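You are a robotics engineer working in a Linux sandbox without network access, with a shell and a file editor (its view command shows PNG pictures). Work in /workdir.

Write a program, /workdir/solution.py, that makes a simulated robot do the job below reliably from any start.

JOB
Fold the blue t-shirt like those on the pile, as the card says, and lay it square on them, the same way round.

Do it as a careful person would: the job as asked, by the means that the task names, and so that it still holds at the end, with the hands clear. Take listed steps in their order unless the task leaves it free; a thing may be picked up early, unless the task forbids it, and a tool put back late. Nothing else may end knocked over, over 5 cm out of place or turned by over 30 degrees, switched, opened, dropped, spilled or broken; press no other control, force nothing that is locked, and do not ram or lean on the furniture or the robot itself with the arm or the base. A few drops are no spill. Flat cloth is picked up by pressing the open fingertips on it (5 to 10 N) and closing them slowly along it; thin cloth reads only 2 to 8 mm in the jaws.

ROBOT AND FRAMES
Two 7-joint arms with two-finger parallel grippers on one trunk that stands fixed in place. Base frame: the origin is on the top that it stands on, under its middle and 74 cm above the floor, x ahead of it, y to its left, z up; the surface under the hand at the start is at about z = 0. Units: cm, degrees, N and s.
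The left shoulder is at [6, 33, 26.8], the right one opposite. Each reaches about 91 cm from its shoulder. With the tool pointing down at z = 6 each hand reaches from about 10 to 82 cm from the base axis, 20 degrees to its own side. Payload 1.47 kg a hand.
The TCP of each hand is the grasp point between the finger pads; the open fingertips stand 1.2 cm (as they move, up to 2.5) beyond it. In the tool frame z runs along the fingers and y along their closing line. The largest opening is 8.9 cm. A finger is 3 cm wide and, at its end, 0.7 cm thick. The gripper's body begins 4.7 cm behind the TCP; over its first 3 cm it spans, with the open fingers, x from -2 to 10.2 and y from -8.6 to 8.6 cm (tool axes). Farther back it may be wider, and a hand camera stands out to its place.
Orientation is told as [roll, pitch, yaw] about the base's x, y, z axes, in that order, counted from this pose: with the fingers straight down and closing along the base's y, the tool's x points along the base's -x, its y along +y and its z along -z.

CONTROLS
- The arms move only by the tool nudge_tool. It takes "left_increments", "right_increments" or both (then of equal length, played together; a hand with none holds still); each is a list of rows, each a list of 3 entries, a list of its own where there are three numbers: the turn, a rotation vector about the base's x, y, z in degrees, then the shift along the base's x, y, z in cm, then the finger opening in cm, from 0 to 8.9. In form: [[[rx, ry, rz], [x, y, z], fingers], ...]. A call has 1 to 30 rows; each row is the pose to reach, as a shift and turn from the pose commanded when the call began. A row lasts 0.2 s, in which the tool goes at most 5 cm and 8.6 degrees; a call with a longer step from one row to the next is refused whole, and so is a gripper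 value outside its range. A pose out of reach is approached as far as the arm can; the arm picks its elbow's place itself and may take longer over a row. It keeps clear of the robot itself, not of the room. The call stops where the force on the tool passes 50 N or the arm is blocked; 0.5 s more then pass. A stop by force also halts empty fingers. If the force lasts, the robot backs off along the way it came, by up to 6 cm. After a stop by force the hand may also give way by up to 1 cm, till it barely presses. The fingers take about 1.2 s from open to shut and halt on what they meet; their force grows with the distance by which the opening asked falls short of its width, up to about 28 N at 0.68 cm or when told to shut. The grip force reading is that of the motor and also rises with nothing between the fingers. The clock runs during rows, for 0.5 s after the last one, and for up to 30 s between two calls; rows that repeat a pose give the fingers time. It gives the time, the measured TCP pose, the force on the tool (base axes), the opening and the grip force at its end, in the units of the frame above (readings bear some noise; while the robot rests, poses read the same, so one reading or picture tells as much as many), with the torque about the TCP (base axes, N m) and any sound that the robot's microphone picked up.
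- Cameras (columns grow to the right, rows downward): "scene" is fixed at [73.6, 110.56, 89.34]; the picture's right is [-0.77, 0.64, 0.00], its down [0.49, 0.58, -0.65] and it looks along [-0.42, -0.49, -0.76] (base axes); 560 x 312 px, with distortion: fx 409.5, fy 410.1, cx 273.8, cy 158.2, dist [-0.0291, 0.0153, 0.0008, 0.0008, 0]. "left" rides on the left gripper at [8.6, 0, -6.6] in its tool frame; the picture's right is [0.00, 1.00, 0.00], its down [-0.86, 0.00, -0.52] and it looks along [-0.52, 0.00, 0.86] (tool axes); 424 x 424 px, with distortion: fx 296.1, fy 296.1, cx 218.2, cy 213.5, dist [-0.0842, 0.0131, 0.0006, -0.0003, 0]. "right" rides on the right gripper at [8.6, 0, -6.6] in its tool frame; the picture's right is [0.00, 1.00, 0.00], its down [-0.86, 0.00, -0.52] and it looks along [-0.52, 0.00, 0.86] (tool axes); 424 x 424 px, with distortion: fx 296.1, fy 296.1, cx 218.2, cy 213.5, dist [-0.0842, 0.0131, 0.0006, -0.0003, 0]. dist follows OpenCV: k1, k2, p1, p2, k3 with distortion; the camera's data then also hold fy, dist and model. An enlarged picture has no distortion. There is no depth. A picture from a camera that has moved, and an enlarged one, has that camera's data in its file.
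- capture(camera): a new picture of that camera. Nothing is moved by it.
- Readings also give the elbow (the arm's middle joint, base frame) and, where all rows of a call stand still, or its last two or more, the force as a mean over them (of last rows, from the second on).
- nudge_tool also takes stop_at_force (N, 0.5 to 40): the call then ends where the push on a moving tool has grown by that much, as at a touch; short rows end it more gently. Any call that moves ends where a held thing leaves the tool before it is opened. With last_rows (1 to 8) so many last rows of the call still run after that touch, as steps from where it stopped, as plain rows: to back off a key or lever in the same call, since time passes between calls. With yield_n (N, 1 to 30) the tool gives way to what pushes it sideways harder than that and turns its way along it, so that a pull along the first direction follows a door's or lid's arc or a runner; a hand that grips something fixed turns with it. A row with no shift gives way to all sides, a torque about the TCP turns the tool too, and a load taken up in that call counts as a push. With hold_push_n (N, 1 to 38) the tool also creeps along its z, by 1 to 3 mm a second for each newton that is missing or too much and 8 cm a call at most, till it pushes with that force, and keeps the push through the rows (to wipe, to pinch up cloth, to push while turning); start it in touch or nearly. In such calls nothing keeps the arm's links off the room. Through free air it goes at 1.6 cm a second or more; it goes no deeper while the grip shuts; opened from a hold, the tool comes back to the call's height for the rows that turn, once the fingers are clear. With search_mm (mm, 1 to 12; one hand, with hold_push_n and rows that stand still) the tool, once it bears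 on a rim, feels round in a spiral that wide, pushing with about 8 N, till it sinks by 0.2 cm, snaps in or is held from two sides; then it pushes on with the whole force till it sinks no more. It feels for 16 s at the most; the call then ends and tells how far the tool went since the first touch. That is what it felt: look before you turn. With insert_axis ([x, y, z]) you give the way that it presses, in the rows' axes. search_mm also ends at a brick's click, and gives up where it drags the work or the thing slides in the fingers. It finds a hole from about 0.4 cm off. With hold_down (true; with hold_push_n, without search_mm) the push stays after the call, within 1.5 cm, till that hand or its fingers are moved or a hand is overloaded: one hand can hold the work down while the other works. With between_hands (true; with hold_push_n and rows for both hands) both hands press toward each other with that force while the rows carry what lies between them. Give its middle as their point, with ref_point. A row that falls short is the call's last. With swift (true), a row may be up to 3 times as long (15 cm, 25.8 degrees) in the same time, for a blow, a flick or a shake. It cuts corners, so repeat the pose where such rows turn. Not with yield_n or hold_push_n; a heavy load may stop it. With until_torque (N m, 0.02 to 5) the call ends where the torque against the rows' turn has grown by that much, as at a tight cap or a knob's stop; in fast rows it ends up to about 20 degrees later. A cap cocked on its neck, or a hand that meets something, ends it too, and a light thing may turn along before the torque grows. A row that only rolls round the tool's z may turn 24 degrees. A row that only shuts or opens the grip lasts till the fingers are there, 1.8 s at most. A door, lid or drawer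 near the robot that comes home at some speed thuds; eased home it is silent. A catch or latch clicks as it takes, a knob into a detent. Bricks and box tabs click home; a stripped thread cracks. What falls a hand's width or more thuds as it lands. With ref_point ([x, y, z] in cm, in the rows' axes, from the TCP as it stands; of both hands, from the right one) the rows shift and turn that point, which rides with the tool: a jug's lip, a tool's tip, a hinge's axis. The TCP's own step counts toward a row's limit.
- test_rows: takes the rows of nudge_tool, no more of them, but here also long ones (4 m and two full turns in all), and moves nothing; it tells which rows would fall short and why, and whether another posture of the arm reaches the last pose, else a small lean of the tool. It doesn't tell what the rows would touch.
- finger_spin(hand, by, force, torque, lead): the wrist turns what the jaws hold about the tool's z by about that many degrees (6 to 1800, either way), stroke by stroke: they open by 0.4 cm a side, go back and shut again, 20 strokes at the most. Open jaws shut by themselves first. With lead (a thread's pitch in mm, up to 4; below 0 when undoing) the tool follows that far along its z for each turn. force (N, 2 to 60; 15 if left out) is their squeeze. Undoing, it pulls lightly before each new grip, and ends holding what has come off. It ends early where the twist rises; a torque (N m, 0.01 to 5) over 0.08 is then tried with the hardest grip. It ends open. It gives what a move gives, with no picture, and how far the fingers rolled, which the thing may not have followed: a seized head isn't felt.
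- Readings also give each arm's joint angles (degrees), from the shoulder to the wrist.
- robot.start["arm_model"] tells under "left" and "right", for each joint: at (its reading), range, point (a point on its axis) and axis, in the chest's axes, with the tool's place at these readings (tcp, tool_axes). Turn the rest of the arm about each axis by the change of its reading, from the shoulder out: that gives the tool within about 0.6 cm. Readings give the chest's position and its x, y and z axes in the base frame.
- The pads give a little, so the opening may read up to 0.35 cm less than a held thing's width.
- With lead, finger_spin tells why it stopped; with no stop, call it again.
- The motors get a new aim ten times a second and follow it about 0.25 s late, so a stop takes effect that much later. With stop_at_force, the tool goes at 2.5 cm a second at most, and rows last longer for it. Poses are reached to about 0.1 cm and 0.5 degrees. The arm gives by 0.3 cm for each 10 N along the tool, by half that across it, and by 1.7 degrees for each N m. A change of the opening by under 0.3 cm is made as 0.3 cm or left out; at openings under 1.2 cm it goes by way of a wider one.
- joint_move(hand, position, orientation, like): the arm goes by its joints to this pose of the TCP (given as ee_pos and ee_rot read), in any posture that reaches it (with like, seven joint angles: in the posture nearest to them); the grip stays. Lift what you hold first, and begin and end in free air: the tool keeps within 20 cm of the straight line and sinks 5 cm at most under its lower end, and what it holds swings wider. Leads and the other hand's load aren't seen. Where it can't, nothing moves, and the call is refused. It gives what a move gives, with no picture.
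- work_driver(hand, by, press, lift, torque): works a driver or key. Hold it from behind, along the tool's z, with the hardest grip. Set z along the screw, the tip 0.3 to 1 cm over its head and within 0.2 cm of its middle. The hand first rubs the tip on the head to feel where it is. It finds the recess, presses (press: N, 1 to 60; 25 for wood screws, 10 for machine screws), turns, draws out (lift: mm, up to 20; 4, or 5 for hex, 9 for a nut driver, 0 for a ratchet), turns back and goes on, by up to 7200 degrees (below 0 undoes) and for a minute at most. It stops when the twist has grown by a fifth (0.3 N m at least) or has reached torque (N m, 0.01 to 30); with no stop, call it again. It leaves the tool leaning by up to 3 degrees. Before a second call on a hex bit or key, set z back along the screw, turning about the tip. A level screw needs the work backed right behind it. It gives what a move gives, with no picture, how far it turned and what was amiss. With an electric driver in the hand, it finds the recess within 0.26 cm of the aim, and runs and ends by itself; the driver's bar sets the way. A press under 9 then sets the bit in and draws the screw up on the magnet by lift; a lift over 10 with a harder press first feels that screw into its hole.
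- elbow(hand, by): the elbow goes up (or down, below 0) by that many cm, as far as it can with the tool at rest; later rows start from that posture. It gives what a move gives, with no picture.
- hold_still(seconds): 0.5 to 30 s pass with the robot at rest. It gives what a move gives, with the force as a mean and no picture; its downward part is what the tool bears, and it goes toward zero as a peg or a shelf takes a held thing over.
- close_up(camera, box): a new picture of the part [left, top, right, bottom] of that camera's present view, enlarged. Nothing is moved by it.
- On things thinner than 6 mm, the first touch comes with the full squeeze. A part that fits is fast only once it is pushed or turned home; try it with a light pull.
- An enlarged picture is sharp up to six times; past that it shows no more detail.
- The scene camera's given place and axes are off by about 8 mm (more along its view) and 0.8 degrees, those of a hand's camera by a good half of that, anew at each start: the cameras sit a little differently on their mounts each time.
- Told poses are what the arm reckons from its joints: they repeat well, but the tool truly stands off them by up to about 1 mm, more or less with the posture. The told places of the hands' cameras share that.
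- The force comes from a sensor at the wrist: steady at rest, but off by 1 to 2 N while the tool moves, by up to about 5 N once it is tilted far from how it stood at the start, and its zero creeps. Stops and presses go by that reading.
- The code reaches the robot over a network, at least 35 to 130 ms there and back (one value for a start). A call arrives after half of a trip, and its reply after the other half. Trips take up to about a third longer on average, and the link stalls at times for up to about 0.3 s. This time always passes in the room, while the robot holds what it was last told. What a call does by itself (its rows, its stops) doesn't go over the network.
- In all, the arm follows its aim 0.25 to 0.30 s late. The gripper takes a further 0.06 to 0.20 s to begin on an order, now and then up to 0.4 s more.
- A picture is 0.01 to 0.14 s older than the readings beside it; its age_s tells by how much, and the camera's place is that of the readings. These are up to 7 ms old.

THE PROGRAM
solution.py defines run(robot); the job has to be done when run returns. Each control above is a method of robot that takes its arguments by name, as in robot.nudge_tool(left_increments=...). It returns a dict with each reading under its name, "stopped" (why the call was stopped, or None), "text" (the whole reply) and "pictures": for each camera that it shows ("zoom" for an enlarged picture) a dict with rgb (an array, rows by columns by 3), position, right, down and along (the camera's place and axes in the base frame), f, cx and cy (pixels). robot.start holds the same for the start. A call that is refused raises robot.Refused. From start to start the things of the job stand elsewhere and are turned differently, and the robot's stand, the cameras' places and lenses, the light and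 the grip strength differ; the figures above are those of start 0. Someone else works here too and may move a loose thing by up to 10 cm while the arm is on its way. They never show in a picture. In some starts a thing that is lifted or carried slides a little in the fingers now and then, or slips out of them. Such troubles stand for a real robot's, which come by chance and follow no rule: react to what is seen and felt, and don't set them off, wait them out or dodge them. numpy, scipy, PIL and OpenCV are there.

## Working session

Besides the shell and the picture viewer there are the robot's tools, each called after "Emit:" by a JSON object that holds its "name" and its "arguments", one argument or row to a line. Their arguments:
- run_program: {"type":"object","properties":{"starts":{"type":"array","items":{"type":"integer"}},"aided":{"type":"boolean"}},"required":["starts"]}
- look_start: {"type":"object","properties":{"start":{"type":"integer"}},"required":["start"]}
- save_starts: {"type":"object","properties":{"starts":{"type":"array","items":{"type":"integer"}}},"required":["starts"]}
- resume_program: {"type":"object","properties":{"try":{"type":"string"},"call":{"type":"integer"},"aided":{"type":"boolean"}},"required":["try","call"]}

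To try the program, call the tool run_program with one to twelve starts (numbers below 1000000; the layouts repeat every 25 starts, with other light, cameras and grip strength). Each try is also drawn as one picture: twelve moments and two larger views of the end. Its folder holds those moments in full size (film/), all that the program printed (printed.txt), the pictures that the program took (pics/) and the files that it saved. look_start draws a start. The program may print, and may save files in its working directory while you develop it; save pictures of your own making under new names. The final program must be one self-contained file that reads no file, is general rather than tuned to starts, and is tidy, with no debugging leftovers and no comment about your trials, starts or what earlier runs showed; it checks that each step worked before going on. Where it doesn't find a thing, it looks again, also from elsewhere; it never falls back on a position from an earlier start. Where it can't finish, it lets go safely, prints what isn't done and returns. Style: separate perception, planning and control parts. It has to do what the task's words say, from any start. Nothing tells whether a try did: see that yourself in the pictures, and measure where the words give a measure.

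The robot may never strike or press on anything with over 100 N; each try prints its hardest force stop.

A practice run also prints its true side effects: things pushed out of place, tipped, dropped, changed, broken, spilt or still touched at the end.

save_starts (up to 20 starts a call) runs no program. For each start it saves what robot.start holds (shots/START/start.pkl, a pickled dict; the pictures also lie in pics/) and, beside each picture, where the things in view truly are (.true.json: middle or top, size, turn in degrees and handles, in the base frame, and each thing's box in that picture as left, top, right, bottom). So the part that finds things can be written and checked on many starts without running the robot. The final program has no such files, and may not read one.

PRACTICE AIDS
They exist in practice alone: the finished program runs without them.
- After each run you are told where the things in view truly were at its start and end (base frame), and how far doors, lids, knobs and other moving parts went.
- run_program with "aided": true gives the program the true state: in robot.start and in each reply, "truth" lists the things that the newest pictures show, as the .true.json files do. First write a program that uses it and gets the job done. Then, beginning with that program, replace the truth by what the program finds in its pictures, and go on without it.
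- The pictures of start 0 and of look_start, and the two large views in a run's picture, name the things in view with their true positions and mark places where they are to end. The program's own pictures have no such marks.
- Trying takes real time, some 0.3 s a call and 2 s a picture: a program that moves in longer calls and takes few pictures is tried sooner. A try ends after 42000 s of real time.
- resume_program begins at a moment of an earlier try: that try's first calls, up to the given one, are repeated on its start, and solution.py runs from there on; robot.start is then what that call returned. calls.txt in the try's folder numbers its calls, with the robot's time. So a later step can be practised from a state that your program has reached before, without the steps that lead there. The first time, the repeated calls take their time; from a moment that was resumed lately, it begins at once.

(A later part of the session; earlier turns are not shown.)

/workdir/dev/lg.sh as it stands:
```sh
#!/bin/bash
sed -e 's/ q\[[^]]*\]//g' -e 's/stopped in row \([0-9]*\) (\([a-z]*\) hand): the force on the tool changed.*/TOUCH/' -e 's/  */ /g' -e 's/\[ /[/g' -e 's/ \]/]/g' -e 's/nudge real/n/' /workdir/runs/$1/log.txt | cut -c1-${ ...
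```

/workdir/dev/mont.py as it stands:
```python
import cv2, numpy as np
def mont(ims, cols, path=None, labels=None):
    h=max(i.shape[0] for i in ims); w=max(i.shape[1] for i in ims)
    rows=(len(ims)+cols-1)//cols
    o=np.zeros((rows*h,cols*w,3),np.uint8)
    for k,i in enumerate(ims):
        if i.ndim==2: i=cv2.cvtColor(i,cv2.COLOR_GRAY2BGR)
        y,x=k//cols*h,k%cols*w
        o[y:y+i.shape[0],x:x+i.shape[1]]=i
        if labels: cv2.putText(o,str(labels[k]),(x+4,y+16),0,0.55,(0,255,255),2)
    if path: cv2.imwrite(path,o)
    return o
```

View /workdir/v/a.png

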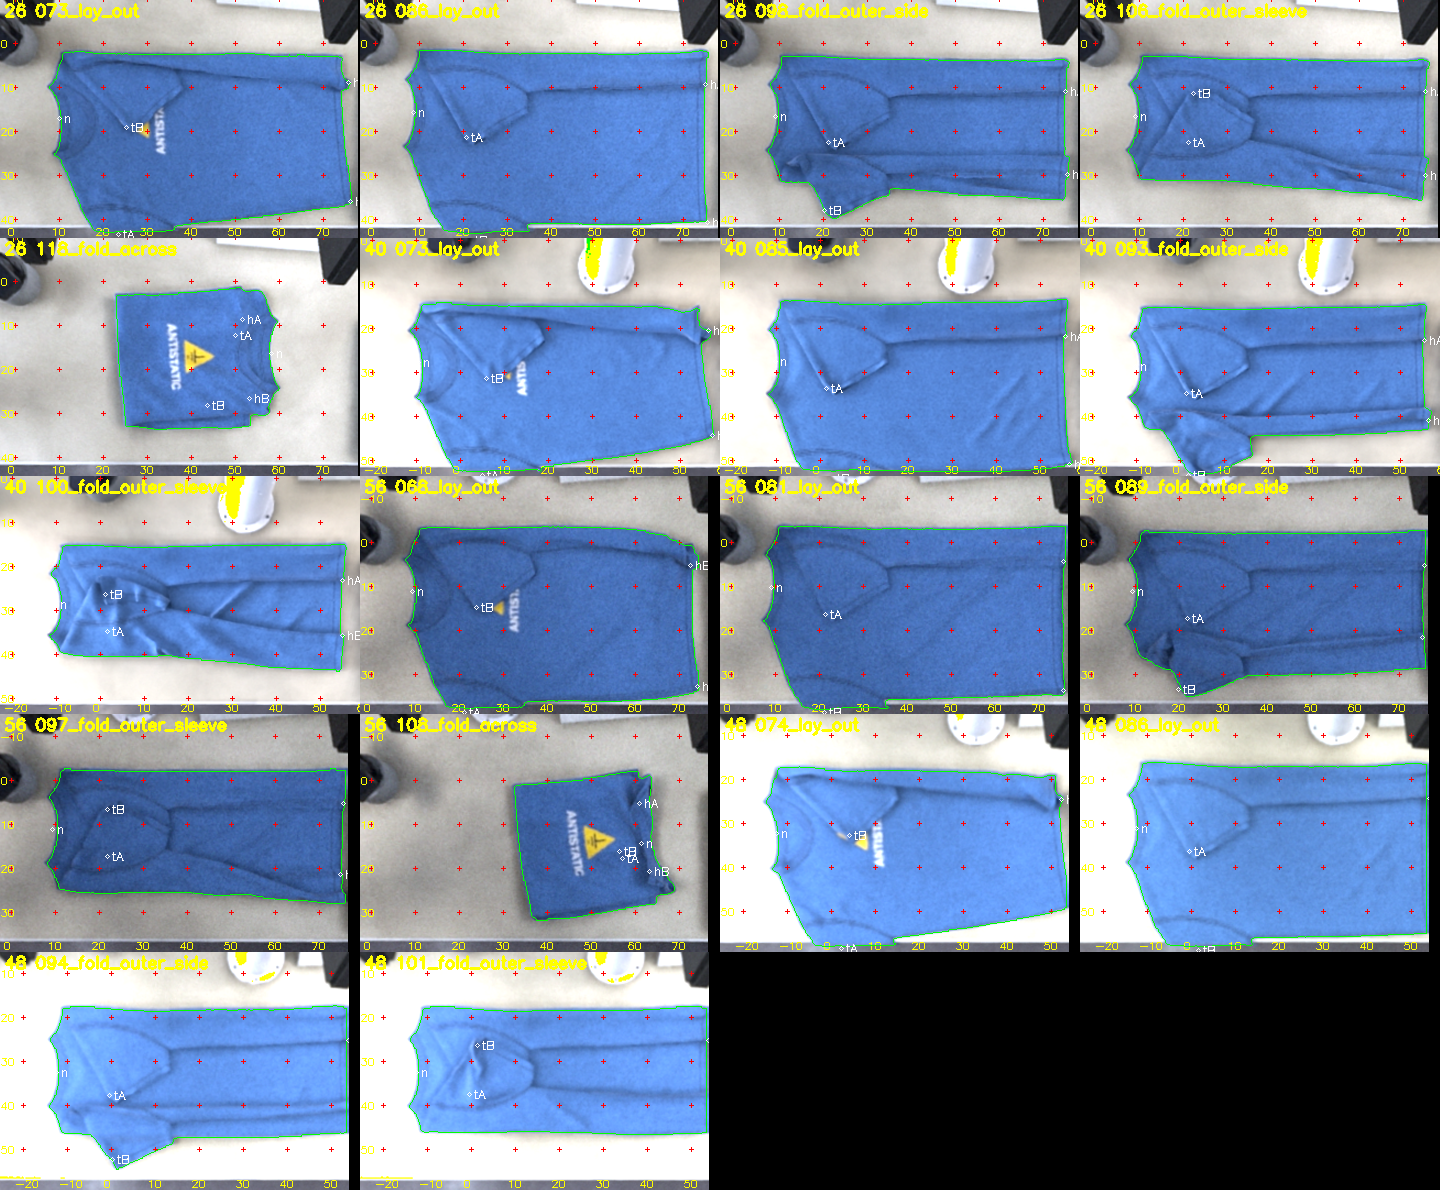

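```bash
cd /workdir; for r in 028_start21 028_start10 029_start26 029_start56 029_start48; do echo == $r; dev/lg.sh $r 230 | sed -n '/>> fold_across/,/\(= fold_across\|!! fold_across\)/p'; done; python dev/sites.py
```

```text
== 028_start21
>> fold_across (<[11.7 7.9] 0.3 >)
 = folding_line <[12.1 6.3] 0.6 >
>> pinch (l:Aim([-0.7 12.4 0.] y0) r:Aim([24.8 12.2 0.] y0) 0.3)
#96 n 6 t=277.9 | l [-0.7 12.4 2.2] F[-0.3 0.4 1.5] o3.8 | r [24.8 12.2 2.2] F[-0.1 0.2 -0.1] o3.8 
#97 n 27 t=281.1 | l [-0.6 12.3 0.4] F[-0.1 0.2 2.7] o3.8 TOUCH
#98 n 24 t=283.0 | r [24.8 12.3 0.4] F[-0.4 -0.5 3.6] o3.8 TOUCH
#99 n 100 t=288.8 | l [-0.5 12.3 0.5] F[0.1 1.7 6.4] o0.29 | r [24.8 12.5 0.4] F[-0.4 0.7 8.] o0.68 
#100 n 28 t=290.2 | l [-0.8 12.4 0.6] F[-0.6 0.1 1.2] o3.8 
#101 n 17 t=291.3 | l [0.3 12.8 2.2] F[-0.2 0.4 0.5] o3.8 
#102 n 27 t=293.1 | l [0.3 12.8 0.4] F[0. 0.1 3.3] o3.8 TOUCH
#103 n 31 t=294.9 | l [0.3 12.9 0.4] F[0.1 1.7 7.7] o0.36 
#104 n 41 t=297.8 | l [-1.1 6.3 16.8] F[0.1 0.4 -0.1] o0.32 | r [25.2 6.3 16.9] F[-1.1 0.1 0.7] o0.59 
#105 pic scene TRUTH [4. 59.5 0.5] [17. 58.5 1.9] [8.3 11.5 8.4] [16.8 7.8 10.2] [12.5 3.3 18.1] open 0.47 top 19.8 
#106 n 87 t=304.5 | l [-1.5 59.7 1.9] F[-0.1 0.4 0.9] o0.32 | r [24.6 60.2 2.1] F[-0.6 -0.2 1.2] o0.59 
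#107 pic scene TRUTH [4. 59.4 0.3] [16.6 58.7 0.7] [17.2 52.2 1.3] [2.4 56.9 0.8] [12.3 57.5 4.] open 0.26 top 5.2 PILE [15. 93.4] -4.1
#108 n 30 t=307.0 | l [-1.6 64.7 14.] F[-0.6 0.1 0.3] o2.52 | r [24.6 65.3 14.1] F[0.3 -0. -0.2] o2.48 
>> turn_round ()
#109 n 7 t=312.4 | l [15.8 47.6 56.1] F[-0.3 0.7 0.5] o8.87 | r [58.6 -15.2 34.9] F[-0.1 -0.7 0.4] o8.87 
#110 joint real 1 t=314.7 | l [15.9 47.5 56.] F[-0.2 0.1 0.4] o8.87 
#111 joint real 2 t=318.7 | r [58.6 -15.1 35.] F[-0.4 0. 0.] o8.87 
#112 pic left TRUTH [4.1 59.5 0.5] [16.5 58.5 0.8] [17.2 52.2 1.3] [2.5 57. 1.1] [11.9 66.2 0.2] open 0.3 top 3.9 
>> slide (right (<[11.5 48.7] -86.9 [35.9 29.4]> <[13.4 40.] -82.3 > <[13.4 40.] -54.4 > <[13.4 40.] -26.5 > <[13.4 40.] 1.4 > <[18.4 16.] 6.0 >) (3 -2))
#113 n 3 t=324.7 | r [9.6 45.6 2.2] F[-0.6 0. 0.2] o8.87 
#114 n 19 t=327.1 | r [9.7 45.7 -0.7] F[-0.5 0.1 2.3] o8.87 TOUCH
#115 n 88 t=333.9 | r [18.2 30.2 -0.9] F[-1.3 1.7 6.9] o9.0 
#116 n 28 t=336.2 | r [21.5 14.6 -1.] F[-0.8 2.5 8.7] o9.04 
#117 n 14 t=337.5 | r [21.5 14.1 7.4] F[-0.8 0.4 0.] o8.87 stopped in row 3 (right hand): the held thing left the tool; the commanded pose is now the measured one
#118 n 1 t=338.6 | r [21.6 14.5 14.] F[-0.2 0.1 -0.3] o8.87 
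#119 n 2 t=341.9 | l [18.4 16. 48.] F[-0.1 0. 0.6] o8.87 | r [58.5 -15.1 35.] F[-0.2 0.4 0.2] o8.87 
#120 joint real 3 t=345.9 | r [58.5 -15.1 35.] F[-0.3 -0.1 0.] o8.87 
#121 pic left TRUTH [7.7 9.3 0.5] [9.2 21.6 0.8] [15.5 22.1 1.2] [10. 7.5 1.1] [1.1 17.4 0.2] open 0.3 top 3.7 
>> slide (right (<[18.5 16.2] 0.6 [35.9 29.7]> <[18.4 16.] 6.0 >) (3 -2))
#122 n 2 t=349.8 | r [21.5 14.2 2.2] F[-0.4 0.6 -0.3] o8.87 
#123 n 16 t=352.1 | r [21.5 14.3 -0.7] F[-0.8 0.6 1.9] o8.87 TOUCH
#124 n 20 t=354.0 | r [21.6 14.4 -0.8] F[-1.2 -0.2 6.2] o8.93 
#125 n 11 t=355.6 | r [21.6 14.2 13.8] F[-0.7 -0.1 -0.6] o8.87 
#126 n 2 t=359.4 | l [18.4 16. 48.] F[-0.1 -0.1 0.6] o8.87 | r [58.5 -15. 34.9] F[-0.6 -0.1 -0.3] o8.87 
#127 pic left TRUTH [8.1 8.5 0.5] [9.1 21.1 0.8] [15.3 21.8 1.2] [10.5 6.8 1.1] [1.3 16.5 0.2] open 0.3 top 3.7 
 = turn_round <[18.5 15.9] 2.1 [36.2 29.9]>
>> slide_pile (<[17.2 51.4] 2.1 >)
#128 n 3 t=364.7 | l [15. 93.9 50.] F[-0.7 0.3 0.8] o8.87 | r [58.6 -15.2 35.1] F[-0.5 0.2 -0.4] o8.87 
#129 joint real 1 t=366.2 | l [15. 93.9 50.1] F[-0.2 0.2 0.8] o8.87 
#130 pic left TRUTH [8.1 8.5 0.5] [9.1 21.1 0.8] [15.3 21.8 1.2] [10.5 6.8 1.1] [1.3 16.5 0.2] open 0.3 top 3.7 
 = find_pile <[15. 93.9] -4.4 >
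>> slide (left (<[15. 93.9] -4.4 > <[17.2 51.4] 2.1 >) (-0.5 -3))
#131 n 3 t=371.7 | l [14.3 91. 6.1] F[-0.6 -0.3 0.7] o8.87 
#132 n 2 t=374.0 | l [14.2 91. 2.9] F[-0.1 0.3 1.] o8.87 TOUCH
#133 n 7 t=379.3 | l [16.8 48.6 2.3] F[-0.1 4.2 7.] o8.93 
#134 n 2 t=381.3 | l [16.9 48.4 13.6] F[0. 0.1 0.6] o8.87 
#135 n 2 t=385.6 | l [17.2 51.4 50.] F[-0.5 0.6 0.7] o8.87 | r [58.5 -15.2 35.] F[-0.3 -0.1 -0.2] o8.87 
#136 joint real 1 t=387.8 | l [17.2 51.4 50.] F[-0.5 0.1 0.7] o8.87 
#137 pic left TRUTH [8.1 8.5 0.5] [9.1 21.1 0.8] [15.3 21.8 1.2] [10.5 6.8 1.1] [1.3 16.5 0.2] open 0.3 top 3.7 
 = find_pile <[17.2 52.3] 2.4 >
#138 n 1 t=388.8 | l [17.1 52.3 52.] F[0.1 0.2 0.6] o8.87 | r [58.6 -15.1 35.] F[0.1 -0. -0.2] o8.87 
#139 pic left TRUTH [8.1 8.5 0.5] [9.1 21.1 0.8] [15.3 21.8 1.2] [10.5 6.8 1.1] [1.3 16.5 0.2] open 0.3 top 3.7 
>> stack (<[18.5 15.9] 2.1 [36.2 29.9]>)
>> pinch (l:Aim([9.8 28.2 0.8] y2) r:Aim([33.5 28.9 0.8] y2) 0.4)
#140 n 6 t=392.9 | l [9.8 28.2 3.] F[0. 0.6 0.8] o4.45 | r [33.4 29. 3.] F[-0.2 -0.1 -0.2] o4.52 
#141 n 21 t=395.0 | l [9.9 28.1 0.4] F[0.2 0.8 3.6] o4.48 TOUCH
#142 n 25 t=397.2 | r [33.5 29.1 0.5] F[-0.5 0.2 2.8] o4.52 TOUCH
#143 n 41 t=399.6 | l [10.1 28.1 0.7] F[-0.4 -1.7 13.1] o0.85 | r [33.5 29.1 0.7] F[-1.5 -1.3 10.5] o0.79 
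#144 n 57 t=402.9 | l [8.7 48.2 18.5] F[0.7 -0.3 0.1] o0.72 | r [32.7 48.8 18.5] F[-0.8 -0.4 -0.4] o0.65 
#145 pic scene TRUTH [7.3 36.4 2.6] [8. 45.3 12.8] [14.6 45.8 11.9] [9.9 34.8 2.] [0.7 43. 8.5] open 0.21 top 21.5 PILE [17.1 52.] 1.9
#146 n 45 t=405.8 | l [8.5 63. 6.1] F[-0.7 -0.6 1.2] o0.72 | r [32.1 63.9 6.3] F[-0.7 -0.4 1.3] o0.65 
#147 pic scene TRUTH [7.7 44.1 4.3] [7.9 57.5 4.5] [14.4 57.6 5.2] [10.4 42.1 4.9] [0.9 52.3 4.1] open 0.28 top 9.2 PILE [17.1 52.] 1.9
#148 n 27 t=408.4 | l [8.5 64.4 18.] F[-0.3 0.7 0.3] o2.52 | r [32.2 65.4 17.8] F[0.2 -0.1 -0.2] o2.52 
pile <[17.2 52.3] 2.4 >
#149 n 3 t=413.5 | l [17.1 52.3 52.] F[-0.6 0.4 0.8] o8.87 | r [58.6 -15.2 35.] F[-0.4 0.3 0.1] o8.87 
#150 pic left TRUTH [7.5 44.7 4.4] [7.8 58. 4.5] [14.4 58. 5.2] [10.2 42.6 4.9] [0.8 52.9 4.1] open 0.31 top 7.7 
 = placed_on <[17.7 52.6] 3.5 >
>> push_pile_home ()
#151 n 9 t=420.3 | l [17.2 38. -0.5] F[0.7 -0.8 0.5] o8.87 
#152 n 46 t=425.1 | l [13.6 60.3 14.1] F[-0.8 0.6 0.7] o8.87 
#153 n 3 t=430.6 | l [12.9 78.2 50.] F[0. 0.3 0.3] o8.87 | r [58.5 -15.1 35.2] F[-0.3 0.1 0.] o8.87 
#154 joint real 1 t=432.2 | l [12.9 78.2 50.] F[-0.4 0.3 0.5] o8.87 
#155 pic left TRUTH [3.9 70.6 4.4] [4. 83.9 4.5] [10.7 84. 5.2] [6.6 68.6 4.9] [-3.1 78.6 4.1] open 0.31 top 7.7 
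 = find_pile <[12.7 79.] 4.1 >
#156 pic scene TRUTH [3.9 70.6 4.4] [4. 83.9 4.5] [10.7 84. 5.2] [6.6 68.6 4.9] [-3.1 78.6 4.1] open 0.31 top 7.7 
END Mon Jan 4 01:15:53 2027
== 028_start10
>> fold_across (<[19.2 3.9] 0.5 >)
 = folding_line <[19.7 0.] 1.0 >
>> pinch (l:Aim([6.5 8.5 0.] y1) r:Aim([30.7 7.6 0.] y1) 0.3)
#98 n 6 t=267.9 | l [6.5 8.4 2.2] F[-0. 0.4 -0.1] o3.81 | r [30.7 7.5 2.2] F[0.1 0.2 0.1] o3.77 
#99 n 20 t=269.6 | l [6.6 8.6 0.4] F[-0.5 0.5 2.6] o3.81 TOUCH
#100 n 20 t=271.4 | r [30.8 7.6 0.4] F[-0.1 -0.5 2.4] o3.77 TOUCH
#101 n 31 t=273.2 | l [6.8 8.4 0.4] F[-0.4 0.4 7.3] o0.3 | r [30.8 7.8 0.4] F[-0.6 0.8 6.1] o0.41 
#102 n 23 t=274.5 | l [6.4 8.7 0.6] F[-0.1 0.4 0.4] o3.77 
#103 n 15 t=275.5 | l [7.3 9. 2.2] F[-0.1 0.4 0.] o3.81 
#104 n 32 t=277.2 | l [7.5 9. 0.4] F[0.5 0.9 2.9] o3.81 TOUCH
#105 n 73 t=280.2 | l [7.7 8.9 0.4] F[-0.6 1.2 9.6] o0.41 
#106 n 52 t=283.4 | l [6.9 0.5 16.7] F[-0. 0.3 -0.2] o0.37 | r [32.2 -0.3 16.9] F[-0.4 0.5 -0.4] o0.37 
#107 pic scene TRUTH [10.1 54.2 1.9] [20.9 53.4 3.] [17.8 5.6 5.9] [23.6 2.2 8.6] [20.7 -1.8 17.8] open 0.45 top 19.2 
#108 n 85 t=289.0 | l [6.4 53.6 2.1] F[0.1 0.4 1.3] o0.37 | r [31.2 55. 2.2] F[-0.8 0.1 0.9] o0.33 
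#109 pic scene TRUTH [10.9 54. 0.6] [20.1 53.6 1.8] [22.7 43.6 1.5] [21.6 49.3 2.1] [20.1 52.5 3.2] open 0.26 top 4.0 PILE [21.8 87.] -0.8
#110 n 28 t=292.0 | l [6.3 58.3 13.9] F[-0.4 0.4 -0.4] o2.44 | r [31.2 60. 13.9] F[0.4 0.4 -0.1] o2.52 
>> turn_round ()
#111 n 3 t=297.4 | l [20.7 43.2 56.1] F[-0.4 0.4 0.1] o8.88 | r [58.7 -14.9 34.9] F[-0. 0.1 -0.3] o8.88 
#112 joint real 2 t=301.6 | r [58.7 -14.9 35.] F[0.2 0.2 -0.4] o8.88 
#113 pic left TRUTH [10.9 53.8 0.7] [20.1 53.5 1.7] [22.7 43.6 1.5] [21.6 49.1 2.1] [20.2 58.7 0.2] open 0.28 top 4.0 
>> slide (right (<[17.4 42.] -88.1 [35.3 29.6]> <[18.3 37.] -83.6 > <[18.3 37.] -56.2 > <[18.3 37.] -28.9 > <[18.3 37.] -1.6 > <[23.3 8.] 3.0 >) (3 -2))
#114 n 3 t=306.4 | r [15.5 38.9 2.2] F[0.4 0.5 -0.4] o8.88 
#115 n 19 t=308.7 | r [15.6 39.1 -0.5] F[0.4 0.4 1.4] o8.88 TOUCH
#116 n 88 t=315.2 | r [23.4 22.8 -0.9] F[0.3 2.8 8.8] o9.03 
#117 n 28 t=317.4 | r [26.4 6.4 -0.8] F[-0.4 2.5 5.6] o9.03 
#118 n 11 t=318.4 | r [26.4 6. 8.4] F[0.2 -0.2 -0.8] o8.88 stopped in row 3 (right hand): the held thing left the tool; the commanded pose is now the measured one
#119 n 1 t=319.4 | r [26.4 6.4 14.] F[0.4 0.1 -0.4] o8.88 
#120 n 2 t=323.0 | l [23.3 8. 48.] F[-0.6 0.6 -0.1] o8.88 | r [58.6 -15. 35.] F[0.1 0.1 -0.4] o8.88 
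#121 joint real 1 t=324.6 | l [23.3 8.1 48.1] F[-0.3 0.6 0.3] o8.88 
#122 joint real 2 t=328.5 | r [58.6 -15. 35.] F[0.4 0.2 -0.5] o8.88 
#123 pic left TRUTH [11.4 2.7 0.8] [12.4 11.6 1.7] [22.5 13.4 1.4] [16.8 12.9 1.8] [7.1 12.4 0.2] open 0.28 top 3.8 
 = turn_round <[23.5 8.6] -1.7 [35.6 29.6]>
>> slide_pile (<[24.6 44.] -1.7 >)
#124 n 3 t=333.7 | l [21.5 86.1 49.9] F[-0.4 1.1 0.4] o8.88 | r [58.7 -15. 35.] F[0.2 0.1 -0.7] o8.88 
#125 joint real 1 t=335.5 | l [21.5 86.1 50.] F[-0.1 0.7 0.4] o8.88 
#126 pic left TRUTH [11.4 2.7 0.8] [12.4 11.6 1.7] [22.5 13.4 1.4] [16.8 12.9 1.8] [7.1 12.4 0.2] open 0.28 top 3.8 
 = find_pile <[21.7 87.2] -0.5 >
>> slide (left (<[21.7 87.2] -0.5 > <[24.6 44.] -1.7 >) (-0.5 -3))
#127 n 3 t=340.7 | l [21.1 84.3 6.1] F[-0.2 0.5 0.] o8.88 
#128 n 2 t=343.2 | l [21.1 84.2 2.6] F[-0. 0.4 0.1] o8.88 TOUCH
#129 n 8 t=348.4 | l [24.2 41.3 2.3] F[0.8 3.7 6.1] o8.92 
#130 n 2 t=350.3 | l [24. 41. 13.4] F[-0. 0.3 0.1] o8.88 
#131 n 2 t=354.5 | l [24.7 44. 50.] F[-0. 0.6 -0.3] o8.88 | r [58.7 -15. 35.] F[0.2 0.1 -0.6] o8.88 
#132 pic left TRUTH [11.4 2.7 0.8] [12.4 11.6 1.7] [22.5 13.4 1.4] [16.8 12.9 1.8] [7.1 12.4 0.2] open 0.28 top 3.8 
 = find_pile <[24.9 44.6] -1.0 >
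#133 n 1 t=355.5 | l [24.8 44.6 52.] F[-0.3 0.6 0.1] o8.88 | r [58.7 -15. 35.] F[0.3 0.1 -0.9] o8.88 
#134 pic left TRUTH [11.4 2.7 0.8] [12.4 11.6 1.7] [22.5 13.4 1.4] [16.8 12.9 1.8] [7.1 12.4 0.2] open 0.28 top 3.8 
>> stack (<[23.5 8.6] -1.7 [35.6 29.6]>)
>> pinch (l:Aim([14.8 21. 0.8] y-2) r:Aim([39.1 20.5 0.8] y-2) 0.4)
#135 n 10 t=359.7 | l [14.8 21. 3.1] F[-0.4 0.2 0.] o4.44 | r [39.2 20.5 2.9] F[-0.4 0.2 -0.6] o4.44 
#136 n 21 t=361.8 | l [15. 21. 0.6] F[0.1 0.3 3.2] o4.48 TOUCH
#137 n 25 t=363.8 | r [39.1 20.7 0.5] F[0.6 0.1 2.7] o4.48 TOUCH
#138 n 39 t=366.1 | l [15.2 21. 0.8] F[0.7 1.6 8.1] o0.63 | r [39.2 20.8 0.7] F[0.4 -1.1 9.8] o0.7 
#139 n 44 t=369.5 | l [15.2 40.8 18.6] F[0.6 0. -0.5] o0.48 | r [39.7 40.3 18.5] F[-0.9 -0.2 -1.2] o0.63 
#140 pic scene TRUTH [14.4 28.8 1.9] [16.5 35.9 4.9] [24.7 37.8 7.] [19.8 36.1 6.3] [8.8 36.8 10.] open 0.22 top 21.4 PILE [24.9 44.3] -0.8
#141 n 47 t=373.1 | l [15.9 55.4 6.1] F[0.8 -0.2 0.2] o0.48 | r [40.3 55.1 6.2] F[-0.3 -0.4 0.2] o0.59 
#142 pic scene TRUTH [17.2 31.3 4.5] [18. 39.9 4.9] [25.7 45.3 5.5] [21.1 42.1 5.] [9.7 46.4 4.1] open 0.29 top 8.8 PILE [24.9 44.3] -0.8
#143 n 21 t=374.9 | l [16. 56.9 18.1] F[-0.1 0.4 -0.4] o2.48 | r [40.3 56.9 18.2] F[0.5 -0.1 0.1] o2.52 
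pile <[24.9 44.6] -1.0 >
#144 n 4 t=379.9 | l [24.8 44.5 52.] F[-0. 0.4 0.2] o8.88 | r [58.6 -14.9 34.8] F[0.2 -0.2 -0.3] o8.88 
#145 pic left TRUTH [17.6 31.7 4.6] [18.3 40. 4.9] [25.8 45.6 5.5] [21.3 42.4 4.9] [9.7 46.3 4.1] open 0.31 top 8.7 
 = placed_on <[27.2 42.6] 7.8 >
>> push_pile_home ()
#146 n 14 t=386.6 | l [22.9 29.9 -0.5] F[0.5 -0.6 -0.3] o8.88 
#147 n 29 t=389.5 | l [19.5 35.6 14.] F[0.3 0.4 0.1] o8.88 
#148 n 3 t=394.8 | l [19.9 53.6 49.9] F[-0.1 0.5 -0.1] o8.88 | r [58.6 -15.1 35.] F[-0.5 -0.1 -0.8] o8.88 
#149 joint real 1 t=396.1 | l [19.8 53.6 50.] F[-0. 0.7 -0.1] o8.88 
#150 pic left TRUTH [14.3 42.9 4.6] [16.4 51. 4.9] [24.7 55.1 5.5] [19.7 52.7 4.9] [9.1 58.6 4.1] open 0.31 top 8.7 
 = find_pile <[23.9 56.7] -8.5 >
#151 n 10 t=402.9 | l [22.8 69.6 -0.5] F[0.1 1. -0.2] o8.88 
#152 n 14 t=404.8 | l [22.5 71.4 14.1] F[0.3 0.7 -0.1] o8.88 
#153 n 3 t=409.3 | l [19.8 53.4 49.9] F[0.1 0.4 -0.2] o8.88 | r [58.7 -15. 35.] F[-0.1 0.1 -0.4] o8.88 
#154 pic left TRUTH [15.1 41. 4.6] [16.6 49.2 4.9] [24.6 53.9 5.5] [19.8 51.3 4.9] [8.8 56.4 4.1] open 0.31 top 8.7 
 = find_pile <[23.7 55.4] -4.5 >
#155 n 21 t=415.6 | l [41.7 52. 14.] F[0.5 0.4 0.5] o8.88 
#156 n 2 t=419.0 | l [20. 53.6 50.] F[0.1 0.7 0.4] o8.88 | r [58.7 -15. 35.] F[-0.1 -0. -0.5] o8.88 
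#157 pic left TRUTH [11.5 39.8 4.6] [12.9 48.1 4.9] [20.8 53. 5.5] [16. 50.3 4.9] [4.8 55.2 4.1] open 0.31 top 8.7 
 = find_pile <[19.4 54.3] -2.8 >
#158 pic scene TRUTH [11.5 39.8 4.6] [12.9 48.1 4.9] [20.8 53. 5.5] [16. 50.3 4.9] [4.8 55.2 4.1] open 0.31 top 8.7 
END Mon Jan 4 01:14:14 2027
== 029_start26
>> fold_across (<[16.4 7.7] -2.6 >)
#107 pic scene TRUTH [10.8 74.9 1.7] [29.9 75. 1.2] [11.3 22.1 2.4] [22.4 21. 1.] [16.5 8.9 0.2] open 0.57 top 2.7 
>> pinch (l:Aim([4.5 12.2 0.] y-3) r:Aim([29.2 11.4 0.] y-3) 0.2)
#108 n 9 t=304.9 | l [4.5 12.2 2.2] F[0.4 -0.1 -0.1] o3.76 | r [29.3 11.3 2.2] F[-0.1 -0.2 0.2] o3.8 
#109 n 27 t=307.0 | l [4.6 12.1 0.4] F[0.2 -0.5 2.9] o3.8 TOUCH
#110 n 26 t=308.8 | r [29.2 11.5 0.4] F[-0. -0.4 2.6] o3.8 TOUCH
#111 n 84 t=314.6 | l [4.8 12.1 0.4] F[0.6 -0. 6.] o0.65 | r [29.3 11.7 0.4] F[-0.8 1.1 6.2] o0.49 
 = folding_line <[19.5 -0.2] 0.3 >
#112 n 41 t=317.8 | l [6.7 -0.7 16.8] F[0.5 -0.8 -0.4] o0.23 | r [32.1 -0.1 16.8] F[-0.6 -0.1 -0.2] o0.42 
#113 pic scene TRUTH [8.5 51.7 1.7] [27.4 53.3 1.2] [14.9 6.2 8.1] [24. 1.9 8.5] [19.1 -0.7 19.4] open 0.47 top 21.7 
 = sideways_shift -0.6
#114 n 68 t=323.6 | l [4.2 53.5 2.] F[0.3 -0.4 0.2] o0.23 | r [29.5 55.2 2.1] F[-0.6 -0.1 1.] o0.42 
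#115 n 21 t=326.5 | l [3.9 58.3 13.9] F[0.1 -0.6 -0.2] o2.43 | r [29.3 60.2 13.7] F[-0.4 0.2 -0.1] o2.47 
#116 n 3 t=331.9 | l [21.2 46.5 56.1] F[0.2 -0.2 -0.3] o8.89 | r [58.5 -15.1 35.1] F[-0.2 0.1 0.] o8.89 
#117 joint real 3 t=336.0 | r [58.6 -15.1 35.] F[-0.1 -0.1 -0.2] o8.89 
#118 pic left TRUTH [8.6 51.4 1.] [26.5 53. 0.8] [28.1 43.6 1.1] [12.1 49.9 0.6] [16.4 58.1 0.2] open 0.31 top 3.7 
!! fold_across Trouble('the shirt is not folded to size')
== 029_start56
>> fold_across (<[10.8 8.3] -1.5 >)
#98 pic scene TRUTH [5.3 75.4 0.8] [21.4 74.6 1.1] [6.6 21.8 2.5] [17.2 21.7 0.8] [11.1 9.2 0.2] open 0.55 top 3.8 
>> pinch (l:Aim([-0.7 12.8 0.] y-2) r:Aim([23.6 12.4 0.] y-2) 0.2)
#99 n 7 t=276.6 | l [-0.7 12.8 2.2] F[-0.2 -0.1 0.2] o3.84 | r [23.5 12.3 2.2] F[-0.1 0.1 0.5] o3.76 
#100 n 22 t=278.9 | l [-0.6 12.6 0.4] F[-0.4 0.2 2.8] o3.8 TOUCH
#101 n 21 t=280.7 | r [23.5 12.5 0.4] F[0.2 -0.1 3.8] o3.76 TOUCH
#102 n 108 t=286.5 | l [-0.5 12.6 0.5] F[-0.4 1.4 6.7] o0.44 | r [23.5 12.6 0.4] F[0.3 0.8 7.5] o0.64 
 = folding_line <[11.3 5.6] -1.0 >
#103 n 54 t=289.1 | l [-1.2 5.5 16.8] F[0.9 0.8 0.4] o0.36 | r [23.7 5.5 16.8] F[-0.5 -0.4 0.3] o0.4 
#104 pic scene TRUTH [5. 60. 0.8] [21.1 59.6 1.1] [7.2 11.3 8.5] [16.7 8.4 8.3] [11.7 3.5 18.] open 0.48 top 20.0 
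 = sideways_shift 0.7
#105 n 139 t=295.6 | l [0.6 60.9 2.1] F[0.6 1.1 1.3] o0.36 | r [25.4 59.2 2.1] F[-0.6 0.2 2.4] o0.32 
#106 n 51 t=298.6 | l [0.6 65.8 13.9] F[0.4 0.4 0.4] o2.44 | r [25.6 64.3 13.8] F[0.1 0.2 0.4] o2.52 
#107 n 8 t=304.7 | l [15.8 47.4 56.1] F[-0.1 0.1 -0.2] o8.88 | r [58.5 -15.1 35.1] F[0. 0.4 0.6] o8.88 
#108 pic left TRUTH [5.2 60.9 0.7] [20.5 63.2 0.7] [16.2 56.3 0.5] [17.6 56.9 1.3] [14.3 61.3 2.9] open 0.29 top 5.9 
!! fold_across Trouble('the shirt is not folded to size')
== 029_start48
>> fold_across (<[32.4 -13.9] 0.3 >)
#102 pic scene TRUTH [25.3 53.9 1.8] [37.6 54.6 1.7] [26.3 1.5 2.1] [37.6 -0.3 1.] [32.5 -12.4 0.2] open 0.56 top 3.1 
>> pinch (l:Aim([19.5 -9.1 0.] y0) r:Aim([44.5 -9.8 0.] y0) 0.2)
#103 n 9 t=302.0 | l [19.6 -9.1 2.2] F[-0.1 0.2 -0.2] o3.84 | r [44.5 -9.8 2.1] F[0.3 0.1 0.2] o3.78 
#104 n 16 t=303.9 | l [19.6 -9.2 0.4] F[0.1 -0. 1.3] o4.22 TOUCH
#105 n 25 t=305.8 | r [44.6 -9.8 0.4] F[0.2 -0. 2.5] o3.78 TOUCH
#106 n 102 t=311.7 | l [19.6 -9.3 0.5] F[0.1 1.1 4.7] o0.35 | r [44.6 -9.7 0.5] F[0.1 0.8 5.] o0.35 
 = folding_line <[32.1 -25.5] 0.1 >
#107 n 46 t=315.6 | l [19.3 -25.2 16.7] F[0.9 0.2 -0.1] o0.29 | r [45. -25.9 16.7] F[-0.4 0.3 0.] o0.32 
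#108 pic scene TRUTH [24.9 28.3 1.8] [37.3 29.2 1.7] [27.1 -20.3 7.9] [36.8 -23.2 9.2] [33.1 -26. 18.8] open 0.46 top 21.2 
 = sideways_shift -0.1
#109 n 82 t=321.7 | l [18.4 25.2 10.] F[0.1 0.3 -0.1] o0.29 | r [44. 26.6 9.8] F[0.7 0.1 -0.8] o0.32 stopped in row 24 (left hand): the arm was blocked (arm near the other arm); the commanded pose is now the mea
!! fold_across Trouble('stopped in row 24 (left hand): the arm was blocked (arm near the other arm); the commanded pose is now the measured one')
0 62.1 home [40.3 71.1] bed [ 36.1 -13. ] mast 27.7 park [41.6 74.5] stand [ 41.6 -20. ] 0.0 load [41.6 15.5] R 79 L 27 clear [42.1 22. ] 0.11
11 52.1 home [29.1 65.1] bed [ 28.1 -12.4] mast 20.0 park [33.6 75.1] stand [ 33.6 -19. ] 0.0 load [33.6 16.5] R 75 L 19 clear [32.1 19. ] 0.11
15 52 home [27.8 56.1] bed [ 28.5 -12.9] mast 20.6 park [33.5 74.6] stand [ 33.5 -19. ] 0.0 load [33.5 16.5] R 75 L 19 clear [32 19] 0.11
23 56.6 home [34.9 48. ] bed [ 30.6 -14.5] mast 23.1 park [36.2 73. ] stand [ 38.1 -20. ] 3.0 load [36.2 15.5] R 76 L 21 clear [36.6 22. ] 0.1
1 41.8 home [21.1 62.5] bed [15.8  6.5] mast 14.4 park [23.3 94. ] stand [23.3  8. ] 0.0 load [23.3 43.5] R 75 L 44 clear [21.8 43. ] 0.11
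3 42.1 home [21.  80.4] bed [16.1  6.5] mast 14.6 park [21.7 94. ] stand [23.6  8. ] 3.0 load [21.7 43.5] R 76 L 42 clear [22.1 43. ] 0.11
8 41.8 home [16.8 61.1] bed [15.8  6.5] mast 14.4 park [18.6 94. ] stand [22.3  7. ] 6.0 load [18.6 42.3] R 75 L 38 clear [21.8 43. ] 0.11
10 41.8 home [19.9 53.6] bed [18.3  3.1] mast 12.7 park [21.4 87.1] stand [23.3  8. ] 3.0 load [21.4 43.5] R 76 L 41 clear [21.8 40. ] 0.11
22 41.8 home [19.3 72.2] bed [15.8  6.5] mast 14.4 park [21.4 94. ] stand [23.3  8. ] 3.0 load [21.4 43.5] R 76 L 41 clear [21.8 43. ] 0.12
6 36.4 home [15.2 56.8] bed [10.4  7.8] mast 14.7 park [16.  92.3] stand [17.9 17. ] 3.0 load [16.  52.5] R 84 L 44 clear [16.4 45. ] 0.11
13 36.4 home [11.9 65.9] bed [10.4  7.4] mast 14.3 park [14.2 91.9] stand [17.9 16. ] 6.0 load [14.2 51.3] R 84 L 42 clear [16.4 44. ] 0.11
19 36.4 home [11.4 85.3] bed [10.4  7.5] mast 14.4 park [14.2 95. ] stand [17.9 16. ] 6.0 load [14.2 51.3] R 84 L 42 clear [16.4 44. ] 0.11
21 36.9 home [12.9 78.3] bed [10.9  7.5] mast 14.4 park [14.7 95. ] stand [18.4 16. ] 6.0 load [14.7 51.3] R 84 L 42 clear [16.9 44. ] 0.12
```

```bash
cd /workdir; cat dev/mock.py dev/lib.py; ls shots | head -40
```

```text
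import os,sys,shutil,pickle,json,glob
shutil.rmtree('/tmp/mock',ignore_errors=True); os.makedirs('/tmp/mock'); os.chdir('/tmp/mock')
exec(compile(open('/workdir/solution.py').read(),'/workdir/solution.py','exec'))
START=int(sys.argv[1]) if len(sys.argv)>1 else 13
def png(f,a):
    d=json.load(open(f[:-4]+'.json')); d['rgb']=cv2.imread(f)[...,::-1]; return Picture(d,a.to_base.inv())
class R:
    class Refused(Exception): pass
    def __init__(s): s.start=pickle.load(open(f'/workdir/shots/{START}/start.pkl','rb')); s.s=dict(s.start,text='',stopped=None)
    def joint_move(s,hand,position,orientation,like): s.s=dict(s.s); s.s[hand+'_ee_pos']=position; s.s[hand+'_ee_rot']=orientation; return s.s
    def hold_still(s,seconds): return s.s
    def nudge_tool(s,**k):
        s.s=dict(s.s); s.s['stopped']=None
        for h in HANDS:
            rows=k.get(h+'_increments')
            if not rows: continue
            P=np.array([[0,0,0]]+[r[1] for r in rows]); Q=Rotation.from_rotvec([[0,0,0]]+[r[0] for r in rows],degrees=True)
            assert np.linalg.norm(np.diff(P,axis=0),axis=1).max()<=5 and np.degrees((Q[1:]*Q[:-1].inv()).magnitude()).max()<=8.6
            r=rows[-1]
            if 'stop_at_force' in k: r=rows[min(len(rows)//2,13)]; s.s['stopped']='touch'
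            s.s[h+'_ee_pos']=list(np.add(s.s[h+'_ee_pos'],r[1])); s.s[h+'_opening']=max(r[2],0.82)
            s.s[h+'_ee_rot']=list((Rotation.from_rotvec(r[0],degrees=True)*Rotation.from_euler('xyz',s.s[h+'_ee_rot'],degrees=True)).as_euler('xyz',degrees=True))
            n=len(rows)
        s.s['clock']=round(s.s['clock']+0.2*n+0.6,1); return s.s
PICS=sorted(glob.glob(f'/workdir/keep/p{START}/*_left.png'))[1:]
def inpoly(p,q):
    r=np.zeros(len(q),bool)
    for a,b in zip(p,np.roll(p,1,0)): r^=((a[1]>q[:,1])!=(b[1]>q[:,1]))&(q[:,0]<(b[0]-a[0])*(q[:,1]-a[1])/(b[1]-a[1]+1e-9)+a[0])
    return r
class Fake:
    def __init__(s,polys,mark=None): s.polys=polys; s.mark=mark
    def colours(s,P):
        xy=P[...,:2].reshape(-1,2); rgb=np.zeros((len(xy),3),np.float32)+[170,160,150]
        for p in s.polys: rgb[inpoly(p,xy)]=[40,70,130]
        for m in s.mark or []:
            q=m.inner(xy); rgb[np.linalg.norm(q,axis=1)<2.8]=[200,170,30]; rgb[(abs(q[:,0]-6)<1)&(abs(q[:,1])<6)]=[200,200,200]
        return rgb.reshape(P.shape)
def rect(p,h): return p.outer(np.array(h)*[[1,1],[1,-1],[-1,-1],[-1,1]])
cnt={}
def pic(a,cam):
    st=DEV['step']; cnt[st]=n=cnt.get(st,0)+1
    if st=='survey': return png(PICS[n-1],a)
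    s=J.site; b=s.bed
    if st=='slide_pile' and n%2==0: s.pile=GOAL[0]
    if st=='push_pile_home': s.pile=s.home
    polys=[rect(s.pile,PILE_HALF)]; marks=[Placement(s.pile.outer(PRINT_ON_PILE),s.pile.angle)]
    half=SHOULDER_LINE.tolist()+[[27.5,28],[23,27],[23.4,66.7]]
    if st in('open_out','take_end','take_tail'): polys+=[b.outer([[0,20],[10,30],[0,45],[-10,30]])]
    if st=='drape' and n==1: polys+=[b.outer([[-12,8],[20,15],[20,58],[-12,68]])]
    if st=='drape' and n>1: polys+=[Placement(b.outer([0,22]),49).outer(half[:-1]+[[-10,10],[-7.7,0]])]
    if st=='lay_out':
        polys+=[b.outer(half+[[-14,66.7],[-14,3.3],[-7.6,0]])]
        if cam!='scene' and n<=2: marks+=[Placement(b.outer([0,18]),90)]
    if st=='fold_outer_side': polys+=[b.outer(half[:5]+[[20,8],[14,14],[14,66.7],[-14,66.7],[-14,3.3],[-7.6,0]])]
    if st=='fold_outer_sleeve': polys+=[b.outer(half[:5]+[[14,66.7],[-14,66.7],[-14,3.3],[-7.6,0]])]
    if st in('turn_round','fold_across'):
        p=Placement(b.outer([0,45]),-90) if st=='fold_across' else s.stand
        polys+=[rect(p,[18,14])]; marks+=[Placement(p.outer([0,0]),p.angle)]
    return Fake(polys,marks)
Arms.picture=pic
GOAL=[None]; _sp=Job.slide_pile
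def sp(j,g): GOAL[0]=g; cnt['slide_pile']=0; _sp(j,g)
Job.slide_pile=sp
_init=Job.__init__
def init(j,r):
    global J; _init(j,r); J=j
Job.__init__=init
run(R())
import glob,pickle,sys,json,re,os
for _f in sorted(glob.glob('/workdir/src/[a-e]_*.py')): exec(compile(open(_f).read(),_f,'exec'))
from mont import mont
np.set_printoptions(precision=1,suppress=True,linewidth=200)
def load(f):
    p=object.__new__(Picture); p.__dict__.update(pickle.load(open(f,'rb'))); return p
def bgr(p): return np.ascontiguousarray(p.rgb[...,::-1])
def shoulders(ang): return {'left':spin(-ang).apply([6,33,26.8]),'right':spin(-ang).apply([6,-33,26.8])}
def loadpng(f,ang=0):
    d=json.load(open(f[:-4]+'.json')); d['rgb']=cv2.imread(f)[...,::-1]; return Picture(d,spin(-ang))
class Draw:
    def __init__(s,view,yr,k=1.25,gain=1.4):
        j0,j1=[int((y-view.xy[0,0,1])/view.STEP) for y in yr]; j0=max(j0,0); s.j=(j0,j1); s.k=k; s.view=view
        s.o=view.xy[0,j0]; s.im=cv2.resize(np.clip(view.rgb[:,j0:j1,::-1]*gain,0,255).astype(np.uint8),None,fx=k,fy=k,interpolation=cv2.INTER_CUBIC)
        for x in range(-20,70,10):
            for y in range(-60,120,10): cv2.drawMarker(s.im,s.px([x,y]),(0,0,255),0,4); cv2.putText(s.im,str(y),(s.px([x,y])[0]-8,s.im.shape[0]-3),0,0.35,(0,255,255))
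            cv2.putText(s.im,str(x),(0,s.px([x,0])[1]+4),0,0.35,(0,255,255))
    def px(s,p): q=(np.asarray(p)[:2]-s.o)/s.view.STEP*s.k; return int(round(q[1])),int(round(q[0]))
    def outline(s,o,c=(0,255,0)):
        m=cv2.resize(o.mask[:,s.j[0]:s.j[1]].astype(np.uint8),s.im.shape[1::-1],interpolation=cv2.INTER_NEAREST)
        cv2.drawContours(s.im,cv2.findContours(m,0,1)[0],-1,c,1)
    def dot(s,p,c=(0,255,255),t=None,r=3):
        cv2.circle(s.im,s.px(p),r,c,1)
        if t is not None: cv2.putText(s.im,str(t),tuple(np.add(s.px(p),4).tolist()),0,0.4,c)
    def line(s,P,c=(255,0,255)): cv2.polylines(s.im,[np.array([s.px(p) for p in P])],False,c,1)
0
1
10
11
12
13
14
15
16
17
18
19
2
20
21
22
23
24
3
4
5
6
7
8
9
```

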